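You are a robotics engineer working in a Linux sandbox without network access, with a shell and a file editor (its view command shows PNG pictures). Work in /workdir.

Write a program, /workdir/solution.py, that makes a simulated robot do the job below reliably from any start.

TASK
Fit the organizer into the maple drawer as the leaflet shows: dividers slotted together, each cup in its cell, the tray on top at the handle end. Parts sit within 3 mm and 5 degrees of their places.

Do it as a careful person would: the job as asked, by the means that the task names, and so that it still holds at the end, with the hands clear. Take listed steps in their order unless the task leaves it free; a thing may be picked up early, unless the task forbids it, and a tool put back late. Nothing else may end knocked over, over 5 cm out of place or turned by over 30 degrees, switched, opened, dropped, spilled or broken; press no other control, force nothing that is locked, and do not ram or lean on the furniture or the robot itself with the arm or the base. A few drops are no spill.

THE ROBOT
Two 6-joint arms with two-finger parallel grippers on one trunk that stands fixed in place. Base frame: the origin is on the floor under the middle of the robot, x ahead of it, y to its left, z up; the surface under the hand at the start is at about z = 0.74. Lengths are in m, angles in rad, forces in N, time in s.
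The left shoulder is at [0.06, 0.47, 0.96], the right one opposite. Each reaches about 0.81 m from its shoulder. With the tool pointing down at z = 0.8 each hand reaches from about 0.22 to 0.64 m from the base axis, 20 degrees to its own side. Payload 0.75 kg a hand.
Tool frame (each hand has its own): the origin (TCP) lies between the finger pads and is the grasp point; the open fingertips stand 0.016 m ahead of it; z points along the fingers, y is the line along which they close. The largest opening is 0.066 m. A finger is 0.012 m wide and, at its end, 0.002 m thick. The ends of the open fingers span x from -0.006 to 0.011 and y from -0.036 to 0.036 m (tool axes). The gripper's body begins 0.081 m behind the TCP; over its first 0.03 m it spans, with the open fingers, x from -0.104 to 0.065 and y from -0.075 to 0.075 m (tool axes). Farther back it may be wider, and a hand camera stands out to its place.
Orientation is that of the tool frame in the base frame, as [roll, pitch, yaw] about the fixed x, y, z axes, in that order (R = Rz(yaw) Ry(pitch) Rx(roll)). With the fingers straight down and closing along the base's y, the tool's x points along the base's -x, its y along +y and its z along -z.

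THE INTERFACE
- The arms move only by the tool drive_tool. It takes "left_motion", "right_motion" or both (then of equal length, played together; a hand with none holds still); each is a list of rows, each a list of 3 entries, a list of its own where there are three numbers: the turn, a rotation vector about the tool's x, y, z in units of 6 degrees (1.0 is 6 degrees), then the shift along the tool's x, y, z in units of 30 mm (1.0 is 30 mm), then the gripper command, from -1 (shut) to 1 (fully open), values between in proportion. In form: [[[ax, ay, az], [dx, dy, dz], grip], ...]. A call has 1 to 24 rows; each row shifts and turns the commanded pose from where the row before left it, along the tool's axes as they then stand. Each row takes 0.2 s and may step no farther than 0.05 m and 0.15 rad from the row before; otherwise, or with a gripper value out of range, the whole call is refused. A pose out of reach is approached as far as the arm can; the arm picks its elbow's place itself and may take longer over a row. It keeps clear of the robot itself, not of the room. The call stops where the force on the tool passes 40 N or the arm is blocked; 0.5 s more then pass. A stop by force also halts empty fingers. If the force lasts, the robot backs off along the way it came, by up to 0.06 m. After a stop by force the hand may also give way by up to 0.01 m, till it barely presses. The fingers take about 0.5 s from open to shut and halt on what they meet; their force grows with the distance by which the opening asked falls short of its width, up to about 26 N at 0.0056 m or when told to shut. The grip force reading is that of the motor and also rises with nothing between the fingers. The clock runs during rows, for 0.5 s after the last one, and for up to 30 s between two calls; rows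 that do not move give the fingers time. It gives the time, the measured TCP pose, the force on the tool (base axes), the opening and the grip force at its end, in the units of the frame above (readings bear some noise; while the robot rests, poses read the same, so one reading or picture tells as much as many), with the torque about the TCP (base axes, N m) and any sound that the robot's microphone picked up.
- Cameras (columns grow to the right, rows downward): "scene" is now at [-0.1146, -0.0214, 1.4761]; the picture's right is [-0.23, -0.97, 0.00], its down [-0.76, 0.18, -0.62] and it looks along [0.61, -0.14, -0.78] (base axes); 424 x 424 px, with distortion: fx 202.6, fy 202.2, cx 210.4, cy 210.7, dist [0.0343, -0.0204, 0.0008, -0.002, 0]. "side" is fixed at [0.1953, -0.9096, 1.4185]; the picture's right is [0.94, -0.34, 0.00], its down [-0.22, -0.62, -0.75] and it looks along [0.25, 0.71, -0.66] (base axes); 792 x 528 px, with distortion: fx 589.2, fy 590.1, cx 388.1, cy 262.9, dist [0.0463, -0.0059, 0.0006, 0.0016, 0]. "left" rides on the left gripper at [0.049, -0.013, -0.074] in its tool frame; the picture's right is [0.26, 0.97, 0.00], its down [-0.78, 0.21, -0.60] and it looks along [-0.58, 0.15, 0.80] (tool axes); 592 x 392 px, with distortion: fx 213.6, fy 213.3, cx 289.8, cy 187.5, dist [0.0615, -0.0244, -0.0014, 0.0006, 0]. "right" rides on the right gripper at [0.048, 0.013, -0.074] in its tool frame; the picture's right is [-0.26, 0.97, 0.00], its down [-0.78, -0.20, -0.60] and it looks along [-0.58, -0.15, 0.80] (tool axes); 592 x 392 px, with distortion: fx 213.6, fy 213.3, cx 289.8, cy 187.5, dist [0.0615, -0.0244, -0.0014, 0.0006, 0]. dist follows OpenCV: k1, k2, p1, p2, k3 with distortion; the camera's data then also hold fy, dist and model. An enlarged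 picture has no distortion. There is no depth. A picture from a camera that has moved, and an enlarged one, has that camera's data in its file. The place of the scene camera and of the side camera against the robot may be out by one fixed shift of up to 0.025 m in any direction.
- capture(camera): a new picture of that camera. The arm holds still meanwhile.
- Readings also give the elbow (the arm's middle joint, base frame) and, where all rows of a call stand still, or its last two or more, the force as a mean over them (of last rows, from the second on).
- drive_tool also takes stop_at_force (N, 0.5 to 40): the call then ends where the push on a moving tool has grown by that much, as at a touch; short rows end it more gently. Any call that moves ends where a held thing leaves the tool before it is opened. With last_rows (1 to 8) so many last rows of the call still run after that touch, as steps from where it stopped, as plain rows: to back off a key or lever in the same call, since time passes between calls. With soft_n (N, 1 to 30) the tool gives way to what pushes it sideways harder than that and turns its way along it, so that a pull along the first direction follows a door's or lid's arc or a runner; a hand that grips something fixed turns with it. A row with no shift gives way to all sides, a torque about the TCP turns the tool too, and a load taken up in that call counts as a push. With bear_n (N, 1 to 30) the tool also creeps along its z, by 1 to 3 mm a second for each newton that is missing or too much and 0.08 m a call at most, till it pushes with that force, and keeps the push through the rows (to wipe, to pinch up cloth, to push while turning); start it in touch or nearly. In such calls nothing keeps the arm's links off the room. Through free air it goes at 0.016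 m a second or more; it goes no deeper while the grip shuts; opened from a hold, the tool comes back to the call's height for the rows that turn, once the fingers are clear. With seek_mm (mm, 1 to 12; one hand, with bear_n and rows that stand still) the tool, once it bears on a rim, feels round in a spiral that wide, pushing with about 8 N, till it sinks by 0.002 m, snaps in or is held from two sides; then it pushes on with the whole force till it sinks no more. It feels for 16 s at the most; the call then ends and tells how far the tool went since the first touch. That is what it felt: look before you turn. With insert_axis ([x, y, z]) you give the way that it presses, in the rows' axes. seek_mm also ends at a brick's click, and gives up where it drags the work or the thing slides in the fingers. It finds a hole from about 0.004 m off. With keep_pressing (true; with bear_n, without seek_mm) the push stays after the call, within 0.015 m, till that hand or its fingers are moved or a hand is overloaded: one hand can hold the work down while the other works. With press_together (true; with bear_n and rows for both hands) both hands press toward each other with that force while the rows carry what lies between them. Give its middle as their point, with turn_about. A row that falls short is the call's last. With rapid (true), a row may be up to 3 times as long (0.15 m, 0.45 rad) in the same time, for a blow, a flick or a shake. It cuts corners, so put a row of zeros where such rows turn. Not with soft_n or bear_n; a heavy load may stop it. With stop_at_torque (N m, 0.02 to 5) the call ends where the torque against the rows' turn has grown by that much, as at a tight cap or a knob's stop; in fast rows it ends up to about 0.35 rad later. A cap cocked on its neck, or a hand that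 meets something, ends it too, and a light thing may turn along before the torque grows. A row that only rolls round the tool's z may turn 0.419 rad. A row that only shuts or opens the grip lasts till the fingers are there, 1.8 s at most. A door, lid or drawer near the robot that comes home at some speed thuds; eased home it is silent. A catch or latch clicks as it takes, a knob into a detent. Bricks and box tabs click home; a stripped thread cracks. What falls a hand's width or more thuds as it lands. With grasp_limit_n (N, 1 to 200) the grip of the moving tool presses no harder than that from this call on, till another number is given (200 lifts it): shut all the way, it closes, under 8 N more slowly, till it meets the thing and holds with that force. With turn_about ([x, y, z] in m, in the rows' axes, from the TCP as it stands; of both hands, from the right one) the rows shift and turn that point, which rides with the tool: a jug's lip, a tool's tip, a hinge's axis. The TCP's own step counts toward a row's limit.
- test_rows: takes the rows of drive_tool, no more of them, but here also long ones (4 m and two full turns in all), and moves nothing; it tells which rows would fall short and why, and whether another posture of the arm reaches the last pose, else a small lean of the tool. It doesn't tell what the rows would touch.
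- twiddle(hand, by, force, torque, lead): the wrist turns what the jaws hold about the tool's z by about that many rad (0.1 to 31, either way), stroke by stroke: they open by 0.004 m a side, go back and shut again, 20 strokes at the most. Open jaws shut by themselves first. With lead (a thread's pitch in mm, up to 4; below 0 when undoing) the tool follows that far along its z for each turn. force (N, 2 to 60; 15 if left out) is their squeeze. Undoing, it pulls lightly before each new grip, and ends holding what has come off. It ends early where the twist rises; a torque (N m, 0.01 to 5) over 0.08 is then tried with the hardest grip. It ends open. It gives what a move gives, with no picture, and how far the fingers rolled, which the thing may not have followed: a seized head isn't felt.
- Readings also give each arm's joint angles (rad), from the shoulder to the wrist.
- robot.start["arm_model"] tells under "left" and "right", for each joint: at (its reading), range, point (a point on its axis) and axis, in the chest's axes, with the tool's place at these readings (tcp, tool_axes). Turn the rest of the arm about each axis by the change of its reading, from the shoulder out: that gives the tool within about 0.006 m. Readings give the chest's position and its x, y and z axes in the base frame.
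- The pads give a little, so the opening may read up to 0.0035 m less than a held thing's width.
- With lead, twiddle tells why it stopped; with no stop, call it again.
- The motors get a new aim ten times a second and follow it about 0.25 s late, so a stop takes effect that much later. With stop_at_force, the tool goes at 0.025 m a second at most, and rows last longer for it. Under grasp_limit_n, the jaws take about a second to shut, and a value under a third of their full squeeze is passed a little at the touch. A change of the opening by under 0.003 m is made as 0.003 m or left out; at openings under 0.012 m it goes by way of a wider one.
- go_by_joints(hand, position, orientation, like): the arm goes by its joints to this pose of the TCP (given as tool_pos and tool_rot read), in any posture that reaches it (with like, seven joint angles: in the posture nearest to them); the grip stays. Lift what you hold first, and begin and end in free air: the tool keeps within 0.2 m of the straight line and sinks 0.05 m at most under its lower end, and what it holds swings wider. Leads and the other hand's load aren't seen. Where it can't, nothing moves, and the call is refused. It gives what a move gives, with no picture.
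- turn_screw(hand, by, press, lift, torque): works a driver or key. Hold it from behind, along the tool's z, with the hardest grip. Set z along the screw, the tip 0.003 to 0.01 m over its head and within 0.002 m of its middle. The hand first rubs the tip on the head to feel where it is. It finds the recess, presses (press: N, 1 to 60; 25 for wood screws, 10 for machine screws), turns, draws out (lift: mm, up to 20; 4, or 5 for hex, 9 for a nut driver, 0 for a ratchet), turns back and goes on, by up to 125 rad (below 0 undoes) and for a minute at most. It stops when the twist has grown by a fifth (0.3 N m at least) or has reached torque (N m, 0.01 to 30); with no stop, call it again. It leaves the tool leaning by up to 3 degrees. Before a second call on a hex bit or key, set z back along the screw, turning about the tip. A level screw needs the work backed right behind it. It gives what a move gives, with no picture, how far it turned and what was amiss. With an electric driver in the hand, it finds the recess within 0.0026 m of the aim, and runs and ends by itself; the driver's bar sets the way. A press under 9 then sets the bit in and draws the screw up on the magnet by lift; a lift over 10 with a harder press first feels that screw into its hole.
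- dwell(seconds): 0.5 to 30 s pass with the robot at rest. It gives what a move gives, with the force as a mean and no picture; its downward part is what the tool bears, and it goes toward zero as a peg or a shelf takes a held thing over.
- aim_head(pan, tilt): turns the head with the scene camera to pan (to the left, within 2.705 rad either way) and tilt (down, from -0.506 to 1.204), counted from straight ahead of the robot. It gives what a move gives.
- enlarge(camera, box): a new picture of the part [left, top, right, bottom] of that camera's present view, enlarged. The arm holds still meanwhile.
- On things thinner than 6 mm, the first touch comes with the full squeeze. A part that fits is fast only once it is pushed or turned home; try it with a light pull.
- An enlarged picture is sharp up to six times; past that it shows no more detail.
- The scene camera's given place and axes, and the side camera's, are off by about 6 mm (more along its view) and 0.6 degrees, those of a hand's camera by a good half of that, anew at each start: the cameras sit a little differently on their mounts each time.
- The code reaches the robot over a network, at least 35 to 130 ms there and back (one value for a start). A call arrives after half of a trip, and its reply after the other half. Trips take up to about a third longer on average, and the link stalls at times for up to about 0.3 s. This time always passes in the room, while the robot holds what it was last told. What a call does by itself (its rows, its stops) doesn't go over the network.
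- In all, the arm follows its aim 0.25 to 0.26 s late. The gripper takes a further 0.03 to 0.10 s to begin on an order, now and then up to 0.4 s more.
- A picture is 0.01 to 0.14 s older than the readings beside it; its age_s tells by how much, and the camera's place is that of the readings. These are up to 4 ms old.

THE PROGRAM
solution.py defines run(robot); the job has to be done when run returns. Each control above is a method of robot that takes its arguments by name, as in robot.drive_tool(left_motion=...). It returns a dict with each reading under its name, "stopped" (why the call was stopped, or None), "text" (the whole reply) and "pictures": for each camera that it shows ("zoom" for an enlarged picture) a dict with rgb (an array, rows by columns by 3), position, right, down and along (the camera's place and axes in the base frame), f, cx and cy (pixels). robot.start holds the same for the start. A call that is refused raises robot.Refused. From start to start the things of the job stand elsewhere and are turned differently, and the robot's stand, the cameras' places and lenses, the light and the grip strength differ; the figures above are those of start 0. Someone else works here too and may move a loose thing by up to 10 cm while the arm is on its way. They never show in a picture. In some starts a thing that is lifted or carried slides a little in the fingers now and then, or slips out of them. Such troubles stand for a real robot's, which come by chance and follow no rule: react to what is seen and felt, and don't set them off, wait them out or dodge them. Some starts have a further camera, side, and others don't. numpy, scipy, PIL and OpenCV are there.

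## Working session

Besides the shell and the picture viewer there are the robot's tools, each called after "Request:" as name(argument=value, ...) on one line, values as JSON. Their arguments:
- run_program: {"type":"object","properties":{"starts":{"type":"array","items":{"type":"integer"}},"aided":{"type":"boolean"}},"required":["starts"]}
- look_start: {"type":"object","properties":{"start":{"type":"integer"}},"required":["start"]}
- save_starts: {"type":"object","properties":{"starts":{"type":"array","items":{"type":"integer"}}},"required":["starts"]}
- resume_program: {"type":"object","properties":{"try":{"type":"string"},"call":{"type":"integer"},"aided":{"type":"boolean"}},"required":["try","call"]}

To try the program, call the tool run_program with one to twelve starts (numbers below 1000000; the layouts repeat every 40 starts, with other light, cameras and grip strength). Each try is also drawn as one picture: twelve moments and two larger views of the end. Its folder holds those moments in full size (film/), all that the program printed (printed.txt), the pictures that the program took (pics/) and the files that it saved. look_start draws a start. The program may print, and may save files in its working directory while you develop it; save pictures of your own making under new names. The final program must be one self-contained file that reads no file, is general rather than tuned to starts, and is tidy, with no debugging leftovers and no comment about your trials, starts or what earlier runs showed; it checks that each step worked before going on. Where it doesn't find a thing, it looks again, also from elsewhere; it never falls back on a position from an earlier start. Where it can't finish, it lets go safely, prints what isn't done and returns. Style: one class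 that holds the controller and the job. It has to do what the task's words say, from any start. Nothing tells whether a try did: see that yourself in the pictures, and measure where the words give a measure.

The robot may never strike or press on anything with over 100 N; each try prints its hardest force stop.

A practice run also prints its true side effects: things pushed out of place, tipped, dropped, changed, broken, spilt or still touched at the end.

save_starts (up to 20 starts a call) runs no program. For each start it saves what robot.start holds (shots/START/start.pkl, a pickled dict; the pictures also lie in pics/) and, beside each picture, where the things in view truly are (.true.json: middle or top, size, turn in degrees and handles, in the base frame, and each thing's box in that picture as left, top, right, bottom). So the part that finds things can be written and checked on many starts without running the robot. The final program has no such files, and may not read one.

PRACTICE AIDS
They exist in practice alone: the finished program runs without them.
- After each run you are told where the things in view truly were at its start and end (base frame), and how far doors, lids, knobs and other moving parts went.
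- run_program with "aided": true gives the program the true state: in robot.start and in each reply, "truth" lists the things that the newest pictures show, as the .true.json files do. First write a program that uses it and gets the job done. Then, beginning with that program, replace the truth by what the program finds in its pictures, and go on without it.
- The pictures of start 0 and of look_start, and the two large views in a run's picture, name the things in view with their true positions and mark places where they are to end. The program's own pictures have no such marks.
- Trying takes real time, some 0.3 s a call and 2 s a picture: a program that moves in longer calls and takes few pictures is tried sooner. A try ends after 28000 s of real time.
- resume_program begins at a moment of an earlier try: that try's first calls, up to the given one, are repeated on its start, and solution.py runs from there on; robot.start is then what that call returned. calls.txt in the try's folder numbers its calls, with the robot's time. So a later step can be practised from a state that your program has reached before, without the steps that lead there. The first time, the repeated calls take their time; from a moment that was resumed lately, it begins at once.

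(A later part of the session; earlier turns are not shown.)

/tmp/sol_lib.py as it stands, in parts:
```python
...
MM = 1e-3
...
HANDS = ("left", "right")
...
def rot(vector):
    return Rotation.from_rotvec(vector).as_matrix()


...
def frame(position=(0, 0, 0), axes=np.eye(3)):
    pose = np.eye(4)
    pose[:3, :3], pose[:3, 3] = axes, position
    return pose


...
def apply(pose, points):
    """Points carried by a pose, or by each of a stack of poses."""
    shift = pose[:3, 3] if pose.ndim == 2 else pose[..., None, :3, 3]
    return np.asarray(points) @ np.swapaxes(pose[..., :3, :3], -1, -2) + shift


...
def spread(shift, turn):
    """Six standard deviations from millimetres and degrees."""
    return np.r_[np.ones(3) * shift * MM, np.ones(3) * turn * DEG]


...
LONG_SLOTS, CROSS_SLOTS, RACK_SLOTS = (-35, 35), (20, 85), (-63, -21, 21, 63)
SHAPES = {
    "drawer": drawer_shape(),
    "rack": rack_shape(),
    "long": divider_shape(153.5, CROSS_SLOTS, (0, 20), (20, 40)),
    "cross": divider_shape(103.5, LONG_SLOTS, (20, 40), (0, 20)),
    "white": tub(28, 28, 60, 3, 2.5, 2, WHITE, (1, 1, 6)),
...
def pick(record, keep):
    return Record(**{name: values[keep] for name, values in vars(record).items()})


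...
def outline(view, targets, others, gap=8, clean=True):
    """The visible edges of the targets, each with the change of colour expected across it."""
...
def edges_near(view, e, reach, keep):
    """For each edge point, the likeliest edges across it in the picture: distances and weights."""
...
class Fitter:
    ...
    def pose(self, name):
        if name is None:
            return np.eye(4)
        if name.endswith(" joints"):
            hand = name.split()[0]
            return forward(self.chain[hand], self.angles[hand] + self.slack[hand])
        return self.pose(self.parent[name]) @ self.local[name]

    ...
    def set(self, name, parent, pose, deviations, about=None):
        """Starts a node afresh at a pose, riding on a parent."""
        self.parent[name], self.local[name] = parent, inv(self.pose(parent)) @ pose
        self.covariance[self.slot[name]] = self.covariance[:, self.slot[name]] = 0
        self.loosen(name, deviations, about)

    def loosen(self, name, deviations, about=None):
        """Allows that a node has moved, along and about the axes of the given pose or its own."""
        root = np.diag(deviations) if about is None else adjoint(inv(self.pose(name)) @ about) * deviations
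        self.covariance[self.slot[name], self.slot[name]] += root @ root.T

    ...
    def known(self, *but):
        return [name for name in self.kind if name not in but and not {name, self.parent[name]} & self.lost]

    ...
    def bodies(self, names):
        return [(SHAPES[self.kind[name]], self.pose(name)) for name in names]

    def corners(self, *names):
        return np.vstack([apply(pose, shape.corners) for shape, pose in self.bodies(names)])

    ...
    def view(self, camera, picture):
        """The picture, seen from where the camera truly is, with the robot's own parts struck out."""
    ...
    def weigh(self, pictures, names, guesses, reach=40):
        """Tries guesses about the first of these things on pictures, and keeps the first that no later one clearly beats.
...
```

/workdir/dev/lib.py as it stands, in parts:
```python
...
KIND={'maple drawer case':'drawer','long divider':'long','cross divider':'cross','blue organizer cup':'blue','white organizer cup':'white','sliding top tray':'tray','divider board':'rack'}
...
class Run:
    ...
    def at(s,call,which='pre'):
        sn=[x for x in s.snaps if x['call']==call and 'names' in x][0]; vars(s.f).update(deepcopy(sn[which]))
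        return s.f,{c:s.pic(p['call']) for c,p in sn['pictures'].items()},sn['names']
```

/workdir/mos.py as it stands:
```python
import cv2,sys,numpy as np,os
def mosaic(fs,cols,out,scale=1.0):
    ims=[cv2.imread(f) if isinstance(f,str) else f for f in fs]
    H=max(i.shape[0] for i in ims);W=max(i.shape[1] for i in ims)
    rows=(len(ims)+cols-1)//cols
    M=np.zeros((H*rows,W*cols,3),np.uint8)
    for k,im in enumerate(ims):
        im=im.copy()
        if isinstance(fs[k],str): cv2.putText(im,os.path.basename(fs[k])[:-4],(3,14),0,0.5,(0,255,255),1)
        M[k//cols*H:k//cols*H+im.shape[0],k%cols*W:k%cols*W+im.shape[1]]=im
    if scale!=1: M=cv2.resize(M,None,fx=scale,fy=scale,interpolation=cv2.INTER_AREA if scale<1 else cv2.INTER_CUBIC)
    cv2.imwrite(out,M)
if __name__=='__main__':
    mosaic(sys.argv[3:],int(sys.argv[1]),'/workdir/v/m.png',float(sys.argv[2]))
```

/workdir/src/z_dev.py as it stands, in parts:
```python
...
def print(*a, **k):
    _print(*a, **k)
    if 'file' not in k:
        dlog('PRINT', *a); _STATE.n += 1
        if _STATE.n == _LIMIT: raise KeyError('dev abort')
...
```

View /workdir/v/m.png

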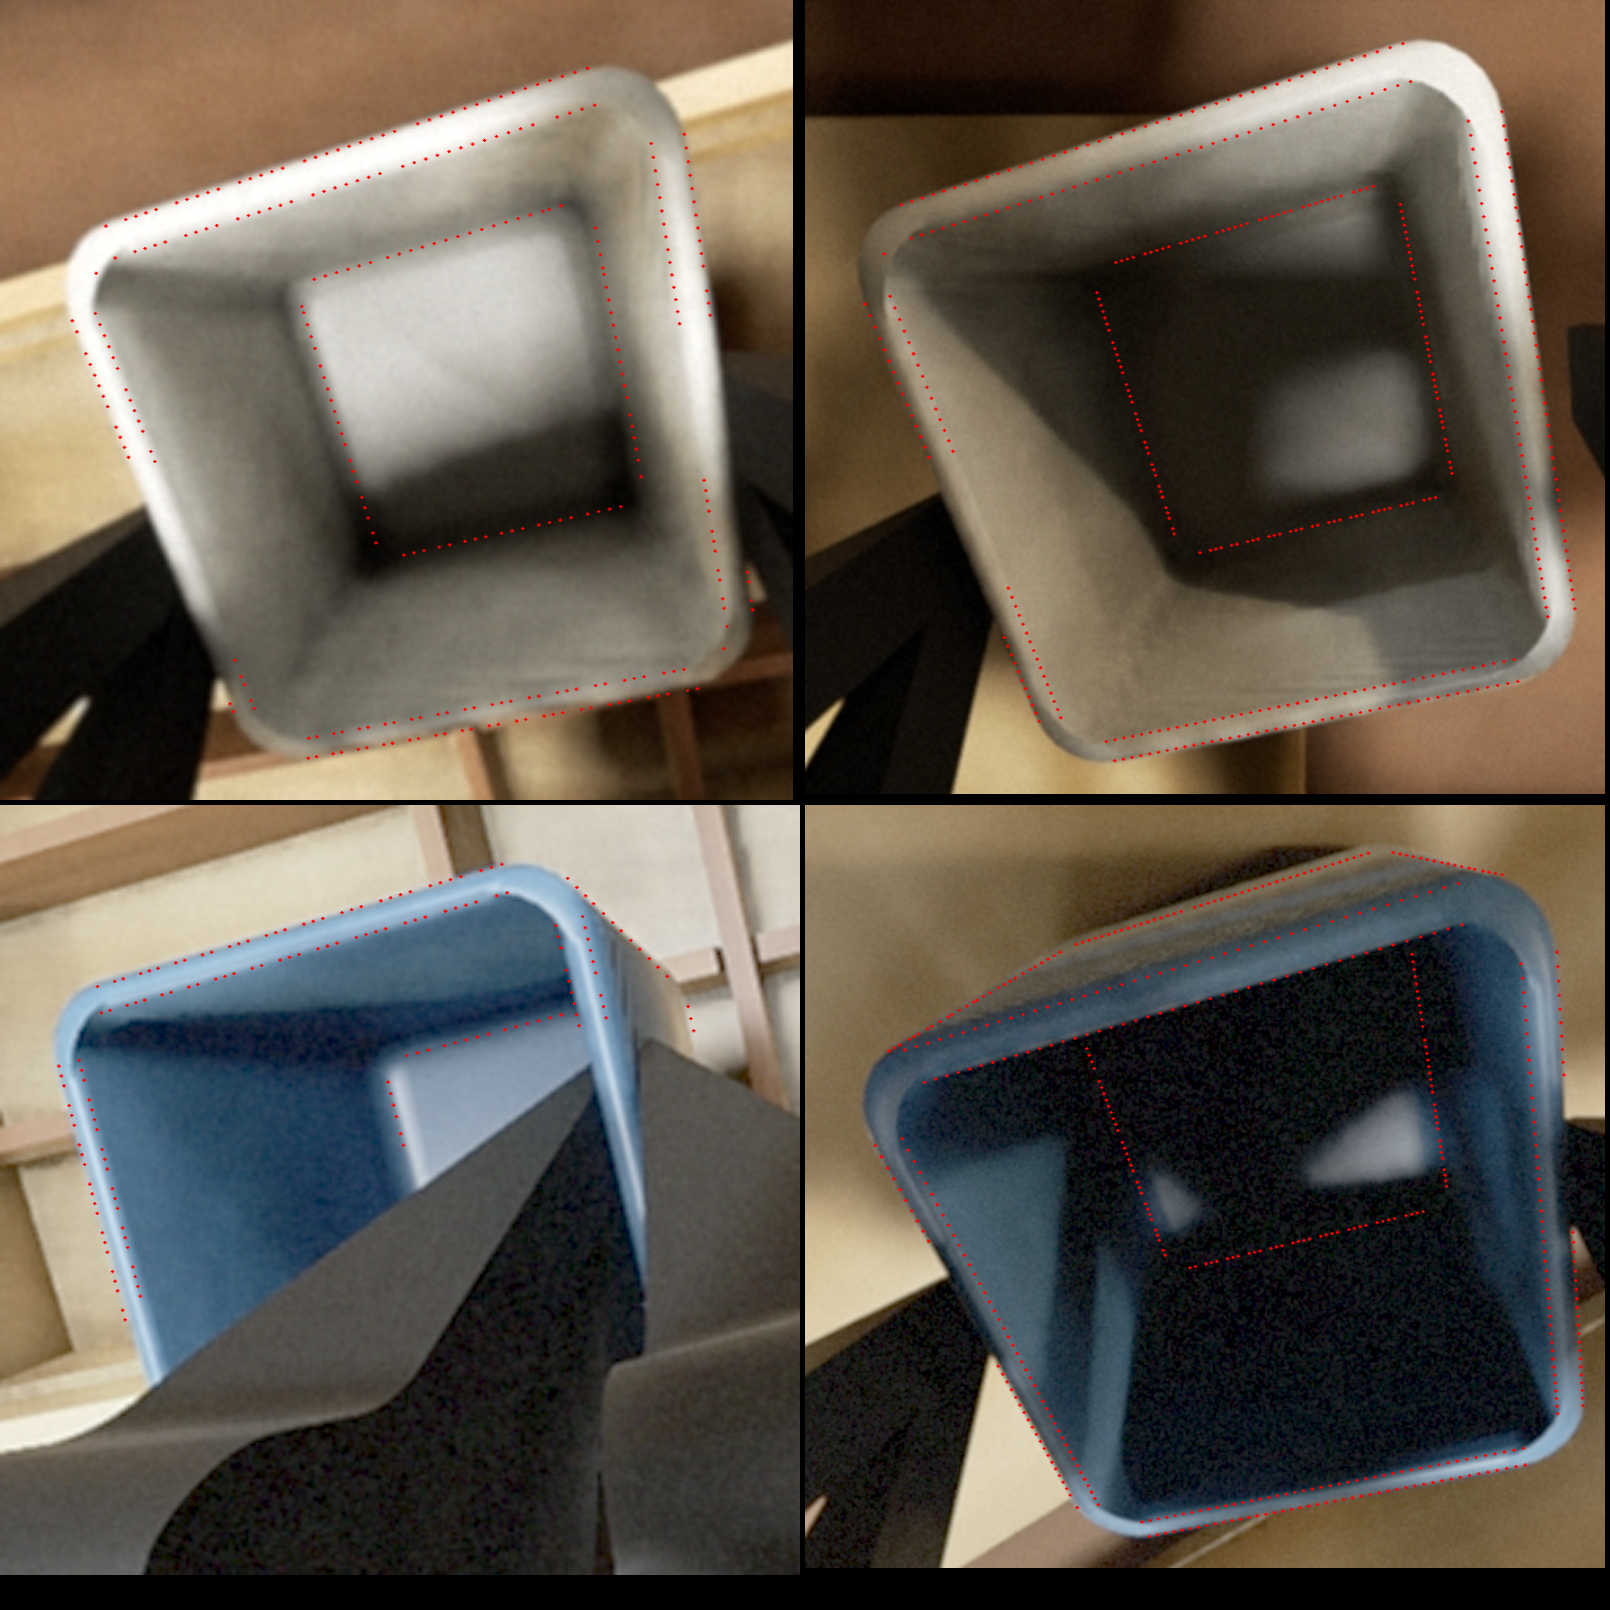

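```bash
cd /workdir; cat > dev/t32.py <<'E'
from lib import *
def truth_at(R,call,kind):
    for i in range(call-1,0,-1):
        r=R.L['log'][i][2]
        if r.get('truth') and r.get('pictures'):
            T=r['truth']; T=T['things'] if isinstance(T,dict) else T
            for t in T:
                if KIND.get(t['name'])==kind: return t
orig={k:deepcopy(SHAPES[k]) for k in ('white','blue','tray')}
def strip(s):
    s=deepcopy(s); keep=s.radius>0
    for a in ('points','along','faces','edge','taper','radius'): setattr(s,a,getattr(s,a)[keep])
    return s
first=True
for run in sys.argv[1:]:
    R=Run(run); seen=set()
    for sn in R.snaps:
        if 'names' not in sn: continue
        n=sn['names'][0]
        if n not in('white cup','blue cup','tray') or sn['pre']['parent'][n] not in HANDS: continue
        key=(n,sn['pre']['grip'][sn['pre']['parent'][n]].pose.tobytes())
        if (key,2) in seen: continue
        seen.add((key,2) if (key,1) in seen else (key,1))
        out=[]
        for mode in (0,1):
            f,p,names=R.at(sn['call']); k=f.kind[n]; SHAPES[k]=strip(orig[k]) if mode else orig[k]
            f.loosen(n,spread(1.5,2.5))
            sh=f.weigh(p,names,[partial(f.slip,n,1.5)])[n]; t=truth_at(R,sn['call'],k)
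            if first: print(t); first=False
            c=f.corners(n).mean(0); d=truth_at(R,sn['call'],'drawer'); bias=apply(f.pose('drawer'),np.array([-.0275,0,.05]))-d['centre']
            out.append(f"sh {sh:.2f} tilt {np.degrees(np.arccos(f.pose(n)[2,2])):.1f} {np.round(np.degrees(f.pose(n)[:2,2]),1)} d {np.round((c-t['centre']-bias)*1e3,1)}")
        print(run,sn['call'],n,'w%.0f'%(f.grip[f.parent[n]].width*1e3),'true tilt',t.get('tilt'),' || '.join(out),flush=True)
E
cd dev; python t32.py 016_start13 016_start17 015_start0 015_start4 015_start11 015_start31
```

```text
{'name': 'white organizer cup', 'centre': [0.631, -0.215, 0.895], 'size': [0.056, 0.056, 0.06], 'yaw': -89.0, 'tilt': 0, 'foot_top_z': [0.865, 0.925]}
016_start13 468 white cup w55 true tilt 0 sh 0.72 tilt 2.3 [0.8 2.2] d [-0.5 -0.9 -0.5] || sh 0.82 tilt 1.4 [1.3 0.4] d [-0.9 -0.4 -0.5]
016_start13 476 white cup w55 true tilt 2 sh 0.68 tilt 0.3 [0.3 0.1] d [-0.2 -1.3 -0.6] || sh 0.76 tilt 1.7 [-0.5 -1.7] d [ 0.  -0.8 -0.7]
016_start13 521 white cup w3 true tilt 2 sh 0.74 tilt 1.6 [-1.5 -0.3] d [-0.5  0.  -0.5] || sh 0.70 tilt 1.8 [-1.7 -0.3] d [-0.6 -0.  -0.5]
016_start13 526 white cup w3 true tilt 2 sh 0.65 tilt 0.5 [ 0.5 -0.1] d [-1.3 -0.2  0.2] || sh 0.63 tilt 0.5 [0.5 0.3] d [-1.4  0.   0.4]
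016_start13 574 blue cup w55 true tilt 1 sh 0.65 tilt 1.4 [ 1.2 -0.8] d [-0.5  0.2 -0.7] || sh 0.72 tilt 1.3 [ 1.2 -0.5] d [-0.4  0.1 -0.7]
016_start13 579 blue cup w55 true tilt 0 sh 0.65 tilt 1.4 [-1.3  0.7] d [ 0.7 -1.3 -0.6] || sh 0.76 tilt 1.3 [-1.2  0.3] d [ 0.7 -1.1 -0.6]
016_start13 628 tray w4 true tilt 1 sh 0.75 tilt 1.3 [0.8 1.1] d [ 0.2 -0.3 -1. ] || sh 0.78 tilt 1.1 [0.9 0.6] d [ 0.2 -0.2 -1.1]
016_start13 636 tray w4 true tilt 0 sh 0.76 tilt 0.5 [0.1 0.5] d [ 0.1  0.  -1.2] || sh 0.64 tilt 6.8 [0.1 6.8] d [ 0.5  1.5 -2.5]
016_start17 443 white cup w3 true tilt 1 sh 0.86 tilt 1.1 [ 1.1 -0.3] d [-0.7 -0.2 -0.8] || sh 0.87 tilt 1.7 [ 1.6 -0.3] d [-0.9 -0.2 -0.6]
016_start17 450 white cup w3 true tilt 2 sh 0.77 tilt 0.4 [-0.3  0.3] d [-1.1 -0.5 -0. ] || sh 0.75 tilt 0.2 [-0.1  0.2] d [-1.2 -0.4  0. ]
016_start17 506 blue cup w3 true tilt 2 sh 0.79 tilt 4.3 [3.3 2.6] d [-1.2 -0.3  0.1] || sh 0.86 tilt 1.8 [0.2 1.8] d [-0.4 -0.  -0.7]
016_start17 511 blue cup w3 true tilt 3 sh 0.77 tilt 0.8 [ 0.6 -0.6] d [-1.6 -0.5 -0.9] || sh 0.87 tilt 2.6 [-2.  -1.6] d [-0.4  0.1 -1.2]
016_start17 559 blue cup w3 true tilt 2 sh 0.76 tilt 1.7 [ 1.4 -0.9] d [-1.2 -0.  -0.8] || sh 0.80 tilt 2.2 [ 1.6 -1.6] d [-1.2  0.  -0.7]
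016_start17 564 blue cup w3 true tilt 1 sh 0.71 tilt 0.9 [-0.9  0.2] d [-0.6 -0.9 -0.7] || sh 0.78 tilt 1.2 [-0.6  1.1] d [-0.7 -1.  -0.6]
016_start17 616 tray w4 true tilt 0 sh 0.82 tilt 0.6 [-0.2  0.6] d [ 0.7 -1.2 -1.7] || sh 0.82 tilt 0.2 [-0.1  0.1] d [ 0.5 -1.  -1.8]
016_start17 625 tray w4 true tilt 0 sh 0.82 tilt 0.3 [ 0.3 -0.1] d [ 0.1 -1.8 -1.9] || sh 0.80 tilt 0.7 [ 0.3 -0.6] d [-0.  -1.8 -1.9]
015_start0 395 white cup w55 true tilt 1 sh 0.59 tilt 0.1 [-0.   0.1] d [-0.8 -0.3 -0.2] || sh 0.54 tilt 3.1 [ 1.9 -2.5] d [-2.3  1.2 -0.9]
015_start0 401 white cup w55 true tilt 1 sh 0.65 tilt 0.6 [0.5 0.4] d [-0.4 -0.2 -0.3] || sh 0.69 tilt 1.7 [0.7 1.6] d [-0.4 -0.5 -0.4]
015_start0 447 blue cup w3 true tilt 2 sh 0.77 tilt 2.4 [0.4 2.4] d [ 0.4 -1.1 -0.9] || sh 0.67 tilt 0.5 [ 0.5 -0.2] d [-0.   0.5 -2.6]
015_start0 454 blue cup w3 true tilt 1 sh 0.80 tilt 0.1 [0.  0.1] d [-0.6 -0.2 -1.1] || sh 0.74 tilt 2.5 [-0.  -2.5] d [-0.7  1.1 -2.1]
015_start0 502 blue cup w3 true tilt 3 sh 0.70 tilt 3.6 [3.6 0.1] d [-0.2  0.3 -1.9] || sh 0.74 tilt 3.7 [3.7 0.3] d [ 0.1 -0.4 -1.1]
015_start0 507 blue cup w3 true tilt 1 sh 0.81 tilt 1.6 [1.5 0.5] d [-0.5 -0.8 -0.8] || sh 0.76 tilt 3.1 [ 1.6 -2.6] d [-0.5  0.1 -0.9]
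015_start0 553 tray w56 true tilt 0 sh 0.79 tilt 0.3 [0.  0.3] d [ 1.4 -0.8 -2.2] || sh 0.82 tilt 0.8 [0.  0.8] d [ 1.3 -0.7 -2. ]
015_start0 561 tray w56 true tilt 0 sh 0.61 tilt 1.6 [-0.7  1.4] d [ 3.3 -1.5 -4. ] || sh 0.65 tilt 1.1 [0.2 1.1] d [ 0.7 -0.7 -1.3]
015_start4 334 white cup w55 true tilt 1 sh 0.61 tilt 3.0 [-0.4  3. ] d [-0.2 -1.7 -0.3] || sh 0.74 tilt 0.7 [-0.1  0.7] d [-0.2 -1.1 -0.5]
015_start4 342 white cup w55 true tilt 1 sh 0.65 tilt 2.7 [-0.5  2.7] d [ 0.3 -1.2 -0.9] || sh 0.64 tilt 1.5 [-0.4  1.5] d [ 0.3 -1.  -1.1]
015_start4 388 blue cup w55 true tilt 1 sh 0.63 tilt 2.0 [-1.8  0.8] d [ 0.2  0.7 -2. ] || sh 0.75 tilt 2.3 [-1.9  1.3] d [ 0.2  0.5 -2.1]
015_start4 393 blue cup w55 true tilt 1 sh 0.58 tilt 1.0 [-0.5  0.9] d [ 0.9 -0.9 -1.5] || sh 0.71 tilt 1.4 [-0.5  1.3] d [ 1.  -1.1 -1.5]
015_start4 436 blue cup w3 true tilt 2 sh 0.76 tilt 2.3 [-0.5 -2.2] d [-0.1  0.5 -0.9] || sh 0.79 tilt 2.2 [-1.9  1.2] d [ 0.5 -0.8 -1. ]
015_start4 441 blue cup w3 true tilt 1 sh 0.72 tilt 2.7 [-1.1  2.5] d [ 0.8 -0.8 -1.5] || sh 0.71 tilt 3.1 [-1.5  2.8] d [ 0.8 -1.  -0.9]
015_start4 483 tray w4 true tilt 1 sh 0.73 tilt 0.9 [-0.1  0.9] d [ 1.1 -0.3 -1.6] || sh 0.57 tilt 0.5 [-0.2  0.5] d [ 1.2 -2.  -2.7]
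015_start4 493 tray w4 true tilt 0 sh 0.75 tilt 0.6 [-0.   0.6] d [ 0.5 -0.5 -1. ] || sh 0.73 tilt 0.6 [-0.4  0.5] d [ 1.  -0.4 -0.8]
015_start11 451 white cup w3 true tilt 2 sh 0.87 tilt 3.1 [1.1 2.9] d [-0.1 -0.   0.1] || sh 0.91 tilt 2.9 [1.4 2.6] d [-0.   0.1  0.1]
015_start11 461 white cup w3 true tilt 0 sh 0.68 tilt 0.8 [0.3 0.8] d [-0.9 -0.6 -0.6] || sh 0.68 tilt 0.3 [ 0.3 -0. ] d [-0.9 -0.1 -0.4]
015_start11 504 blue cup w55 true tilt 6 sh 0.68 tilt 7.9 [-7.4  2.7] d [ 1.7 -1.4 -1.2] || sh 0.70 tilt 7.4 [-7.2  1.6] d [ 1.6 -1.2 -1.4]
015_start11 514 blue cup w55 true tilt 3 sh 0.59 tilt 2.1 [1.9 0.7] d [ 0.7 -1.3 -1.6] || sh 0.62 tilt 0.9 [ 0.  -0.9] d [ 1.6 -0.7 -1.2]
015_start11 556 tray w4 true tilt 1 sh 0.73 tilt 1.3 [1.2 0.5] d [ 0.9 -0.6 -0.9] || sh 0.76 tilt 1.5 [1.3 0.8] d [ 0.7 -0.9 -1. ]
015_start11 566 tray w4 true tilt 0 sh 0.74 tilt 0.6 [ 0.5 -0.3] d [ 0.1 -0.5 -1.4] || sh 0.78 tilt 0.7 [ 0.5 -0.5] d [ 0.1 -0.3 -1.4]
015_start31 340 white cup w3 true tilt 1 sh 0.73 tilt 1.4 [-1.4 -0.1] d [-0.7  1.3 -0.8] || sh 0.69 tilt 1.7 [-1.6 -0.2] d [-0.7  1.2 -0.5]
015_start31 349 white cup w3 true tilt 1 sh 0.47 tilt 0.5 [ 0.5 -0.2] d [-1.2  0.4 -1.6] || sh 0.56 tilt 0.6 [-0.5 -0.3] d [-0.8  0.7 -1.1]
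015_start31 397 blue cup w3 true tilt 2 sh 0.71 tilt 0.6 [0.2 0.5] d [ 1.5  0.1 -1.8] || sh 0.77 tilt 1.4 [-0.4  1.3] d [ 1.1  0.3 -1. ]
015_start31 404 blue cup w3 true tilt 1 sh 0.54 tilt 1.1 [0.7 0.8] d [ 1.1  0.4 -1.3] || sh 0.58 tilt 1.4 [-1.1 -0.9] d [ 1.7  1.  -1.1]
015_start31 451 tray w4 true tilt 3 sh 0.71 tilt 2.8 [0.6 2.7] d [ 0.2 -2.  -1.4] || sh 0.81 tilt 2.9 [0.3 2.8] d [-0.5 -1.7 -0.5]
015_start31 460 tray w4 true tilt 1 sh 0.69 tilt 1.7 [0.2 1.7] d [ 0.  -0.4 -1.9] || sh 0.74 tilt 0.4 [ 0.1 -0.4] d [-0.7 -0.3 -1. ]
015_start31 520 blue cup w3 true tilt 2 sh 0.53 tilt 1.1 [0.3 1. ] d [ 0.1 -0.   0.2] || sh 0.61 tilt 1.0 [0.7 0.7] d [ 1.6 -0.3 -1.2]
015_start31 527 blue cup w3 true tilt 1 sh 0.44 tilt 4.1 [-1.6  3.7] d [ 0.4 -1.4 -0. ] || sh 0.45 tilt 3.8 [-1.4  3.5] d [ 0.4 -1.6 -0.8]
015_start31 639 blue cup w3 true tilt 2 sh 0.70 tilt 4.6 [4.6 0.1] d [ 1.1  0.6 -2.8] || sh 0.75 tilt 0.3 [0.2 0.2] d [ 1.   0.7 -0.1]
015_start31 644 blue cup w3 true tilt 1 sh 0.65 tilt 3.8 [ 3.8 -0.2] d [-0.8  1.8  0.1] || sh 0.69 tilt 2.9 [ 2.7 -1.2] d [0.3 1.9 0.1]
015_start31 682 blue cup w3 true tilt 2 sh 0.73 tilt 0.9 [-0.9  0.2] d [ 0.1  0.4 -1. ] || sh 0.71 tilt 0.9 [-0.9 -0.2] d [ 0.   0.6 -0.9]
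015_start31 686 blue cup w3 true tilt 1 sh 0.62 tilt 2.3 [-2.3  0.2] d [ 1.3  1.2 -1. ] || sh 0.67 tilt 1.3 [-0.  -1.3] d [ 0.   1.7 -1.8]
015_start31 731 white cup w3 true tilt 1 sh 0.62 tilt 1.4 [-1.3 -0.6] d [-1.2  1.6 -0.8] || sh 0.58 tilt 1.2 [-1.1 -0.5] d [-1.2  1.6 -0.8]
015_start31 737 white cup w3 true tilt 2 sh 0.46 tilt 1.8 [-1.3 -1.3] d [ 0.2  1.3 -1.4] || sh 0.51 tilt 1.8 [-1.3 -1.2] d [ 0.4  1.4 -1.1]
```

```bash
cd /workdir; cat > dev/t33.py <<'E'
from lib import *
HALF_TURNS = [frame((0, 0, 0.02), rot(np.pi * axis)) @ frame((0, 0, -0.02)) for axis in np.eye(4)[:, 1:]]
def slots_shown(view, shape, pose, others):
    e = outline(view, [(shape, pose)], others, 5)
    e = pick(e, (shape.along[e.index, 0] == 0) & (np.abs(shape.points[e.index, 0]) < CROSS_SLOTS[1] * MM + 0.01))
    if not len(e.index): return 0
    distance, weight = edges_near(view, e, int(np.clip(3 * MM * view.f / e.depth.mean(), 2, 20)), 1)
    _, edge, size = np.unique(e.edge, return_inverse=True, return_counts=True)
    return ((weight[:, 0] - 0.25) * size[edge] ** -0.5).sum()
for run in sys.argv[1:]:
    R=Run(run); last=None
    for sn in R.snaps:
        if 'names' not in sn: continue
        n=sn['names'][0]
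        if 'divider' not in n: continue
        f,p,names=R.at(sn['call'],'post'); (shape,pose),=f.bodies([n]); others=f.bodies(f.known(n))
        V=np.zeros(4)
        for c in p:
            v=f.view(c,p[c]); V+=[slots_shown(v,shape,pose@T,others) for T in HALF_TURNS]
        if n!=last: print('\n',run,n,end=': '); last=n
        alt=V[1:].max() if f.kind[n]=='long' else V[1:3].max()
        print(f"{sn['call']}{str(f.parent[n])[0]}:{V[0]-alt:.0f}"+(f'({V[1:].argmax()+1})' if alt>V[0] else ''),end=' ',flush=True)
E
cd dev; time python t33.py 016_start34 016_start13 016_start17 015_start11 015_start31
```

```text
 016_start34 first long divider: 92l:1 102l:1 112l:1 116l:1 120l:1 129d:8 
 016_start34 second long divider: 162N:-3(2) 166N:-2(2) 171N:-4(2) 176N:-3(1) 180N:-9(3) 184N:0 188N:-2(3) 192N:1 196N:-5(3) 201N:-5(3) 205N:-4(3) 209N:-5(3) 215l:-6(3) 221l:-11(3) 226l:-10(3) 232l:-2(2) 245r:-1(3) 255r:-1(3) 265r:-3(3) 269r:-4(3) 277d:-9(3) 
 016_start34 first cross divider: 305l:3 313l:4 322l:2 326l:2 330l:2 338d:3 387d:3 401d:3 
 016_start13 first long divider: 82l:7 88l:1 92l:5 97l:4 107r:2 115r:2 124r:2 128r:2 132r:0 136r:2 144d:7 158d:7 173d:9 
 016_start13 second long divider: 200l:8 206l:8 210l:8 215l:4 225r:6 233r:7 238r:6 242r:4 247r:7 251r:5 255r:6 259r:4 267d:9 
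 016_start13 first cross divider: 296l:15 302l:11 306l:10 310l:5 323r:9 332r:8 338r:5 342r:3 346r:3 350r:3 350r:3 358d:-0(2) 
 016_start13 second cross divider: 385l:6 391l:6 395l:6 399l:5 411r:7 419r:8 423r:4 427r:4 431r:2 435r:2 443d:1 
 016_start13 first cross divider: 657d:1 
 016_start13 second cross divider: 657d:1 
 016_start17 first long divider: 82l:9 88l:11 92l:8 97l:5 107r:2 115r:1 120r:1 124r:2 128r:2 132r:1 140d:7 
 016_start17 second long divider: 167l:10 173l:6 179l:9 185l:11 195r:6 205r:7 215r:7 219r:7 223r:7 227r:7 235d:8 
 016_start17 first cross divider: 264l:8 270l:11 275l:12 280l:9 292r:8 301r:7 307r:4 311r:2 315r:2 319r:2 327d:-0(3) 
 016_start17 second cross divider: 356l:4 362l:4 366l:3 370l:4 382r:7 390r:6 400r:4 404r:2 408r:3 416d:1 
 016_start17 first cross divider: 651d:1 
 016_start17 second cross divider: 651d:1 
 015_start11 first long divider: 86l:9 92l:8 96l:7 100l:6 109r:5 117r:4 121r:4 129r:4 136d:9 155d:8 
 015_start11 second long divider: 182l:12 188l:13 192l:6 196l:6 206r:4 216r:5 226r:4 234r:5 238r:5 245d:8 259d:6 
 015_start11 first cross divider: 286l:8 292l:7 296l:6 300l:7 311r:4 319r:4 324r:1 332r:0 339d:1 
 015_start11 second cross divider: 365l:8 370l:6 374l:5 378l:6 389r:3 397r:3 407r:1 413r:1 420d:1 
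 015_start11 first long divider: 583d:-0(1) 
 015_start11 second long divider: 583d:1 
 015_start11 first cross divider: 583d:1 
 015_start11 second cross divider: 583d:1 
 015_start11 first long divider: 600d:-0(1) 
 015_start11 second long divider: 600d:0 
 015_start11 first cross divider: 600d:1 
 015_start11 second cross divider: 600d:1 
 015_start31 first long divider: 77l:0 87l:1 92l:3 97l:2 101l:1 109d:8 
 015_start31 second long divider: 137l:7 143l:5 147l:4 151l:6 162r:5 170r:5 179r:6 183r:4 190d:8 
 015_start31 first cross divider: 215l:4 223l:3 229l:3 237l:2 244d:-0(2) 
 015_start31 second cross divider: 269l:7 277l:3 287l:2 291l:2 298d:-0(3) 
 015_start31 first long divider: 480d:-0(3) 
 015_start31 second long divider: 480d:2 
 015_start31 first cross divider: 480d:1 
 015_start31 second cross divider: 480d:1 
 015_start31 first long divider: 493d:0 496d:0 
 015_start31 second long divider: 496d:1 
 015_start31 first cross divider: 496d:1 
 015_start31 second cross divider: 496d:1 
 015_start31 first long divider: 706d:1 
 015_start31 second long divider: 706d:0 
 015_start31 first cross divider: 706d:-0(1) 
 015_start31 second cross divider: 706d:-0(1) 
 015_start31 first long divider: 759d:1 
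 015_start31 second long divider: 759d:0 
 015_start31 first cross divider: 759d:-2(1) 
 015_start31 second cross divider: 759d:-2(2) 
 015_start31 first long divider: 773d:0 776d:1 
 015_start31 second long divider: 776d:0 
 015_start31 first cross divider: 776d:0 
 015_start31 second cross divider: 776d:-0(2) 
 015_start31 first long divider: 805N:-2(2) 810N:-3(1) 815N:0 820N:-4(1) 825N:-1(3) 830N:2 835N:-1(1) 840N:-2(3) 848N:-2(2) 853N:-2(1) 858N:3 863N:-4(2) 868N:-4(3) 872N:-0(1) 877N:-5(2) 882N:-1(3) 890N:-1(2) 895N:-3(1) 900N:1 905N:-6(2) 910N:-1(2) 915N:-2(2) 920N:0 925N:0 
real	1m9.184s
user	1m5.942s
sys	0m1.741s
```

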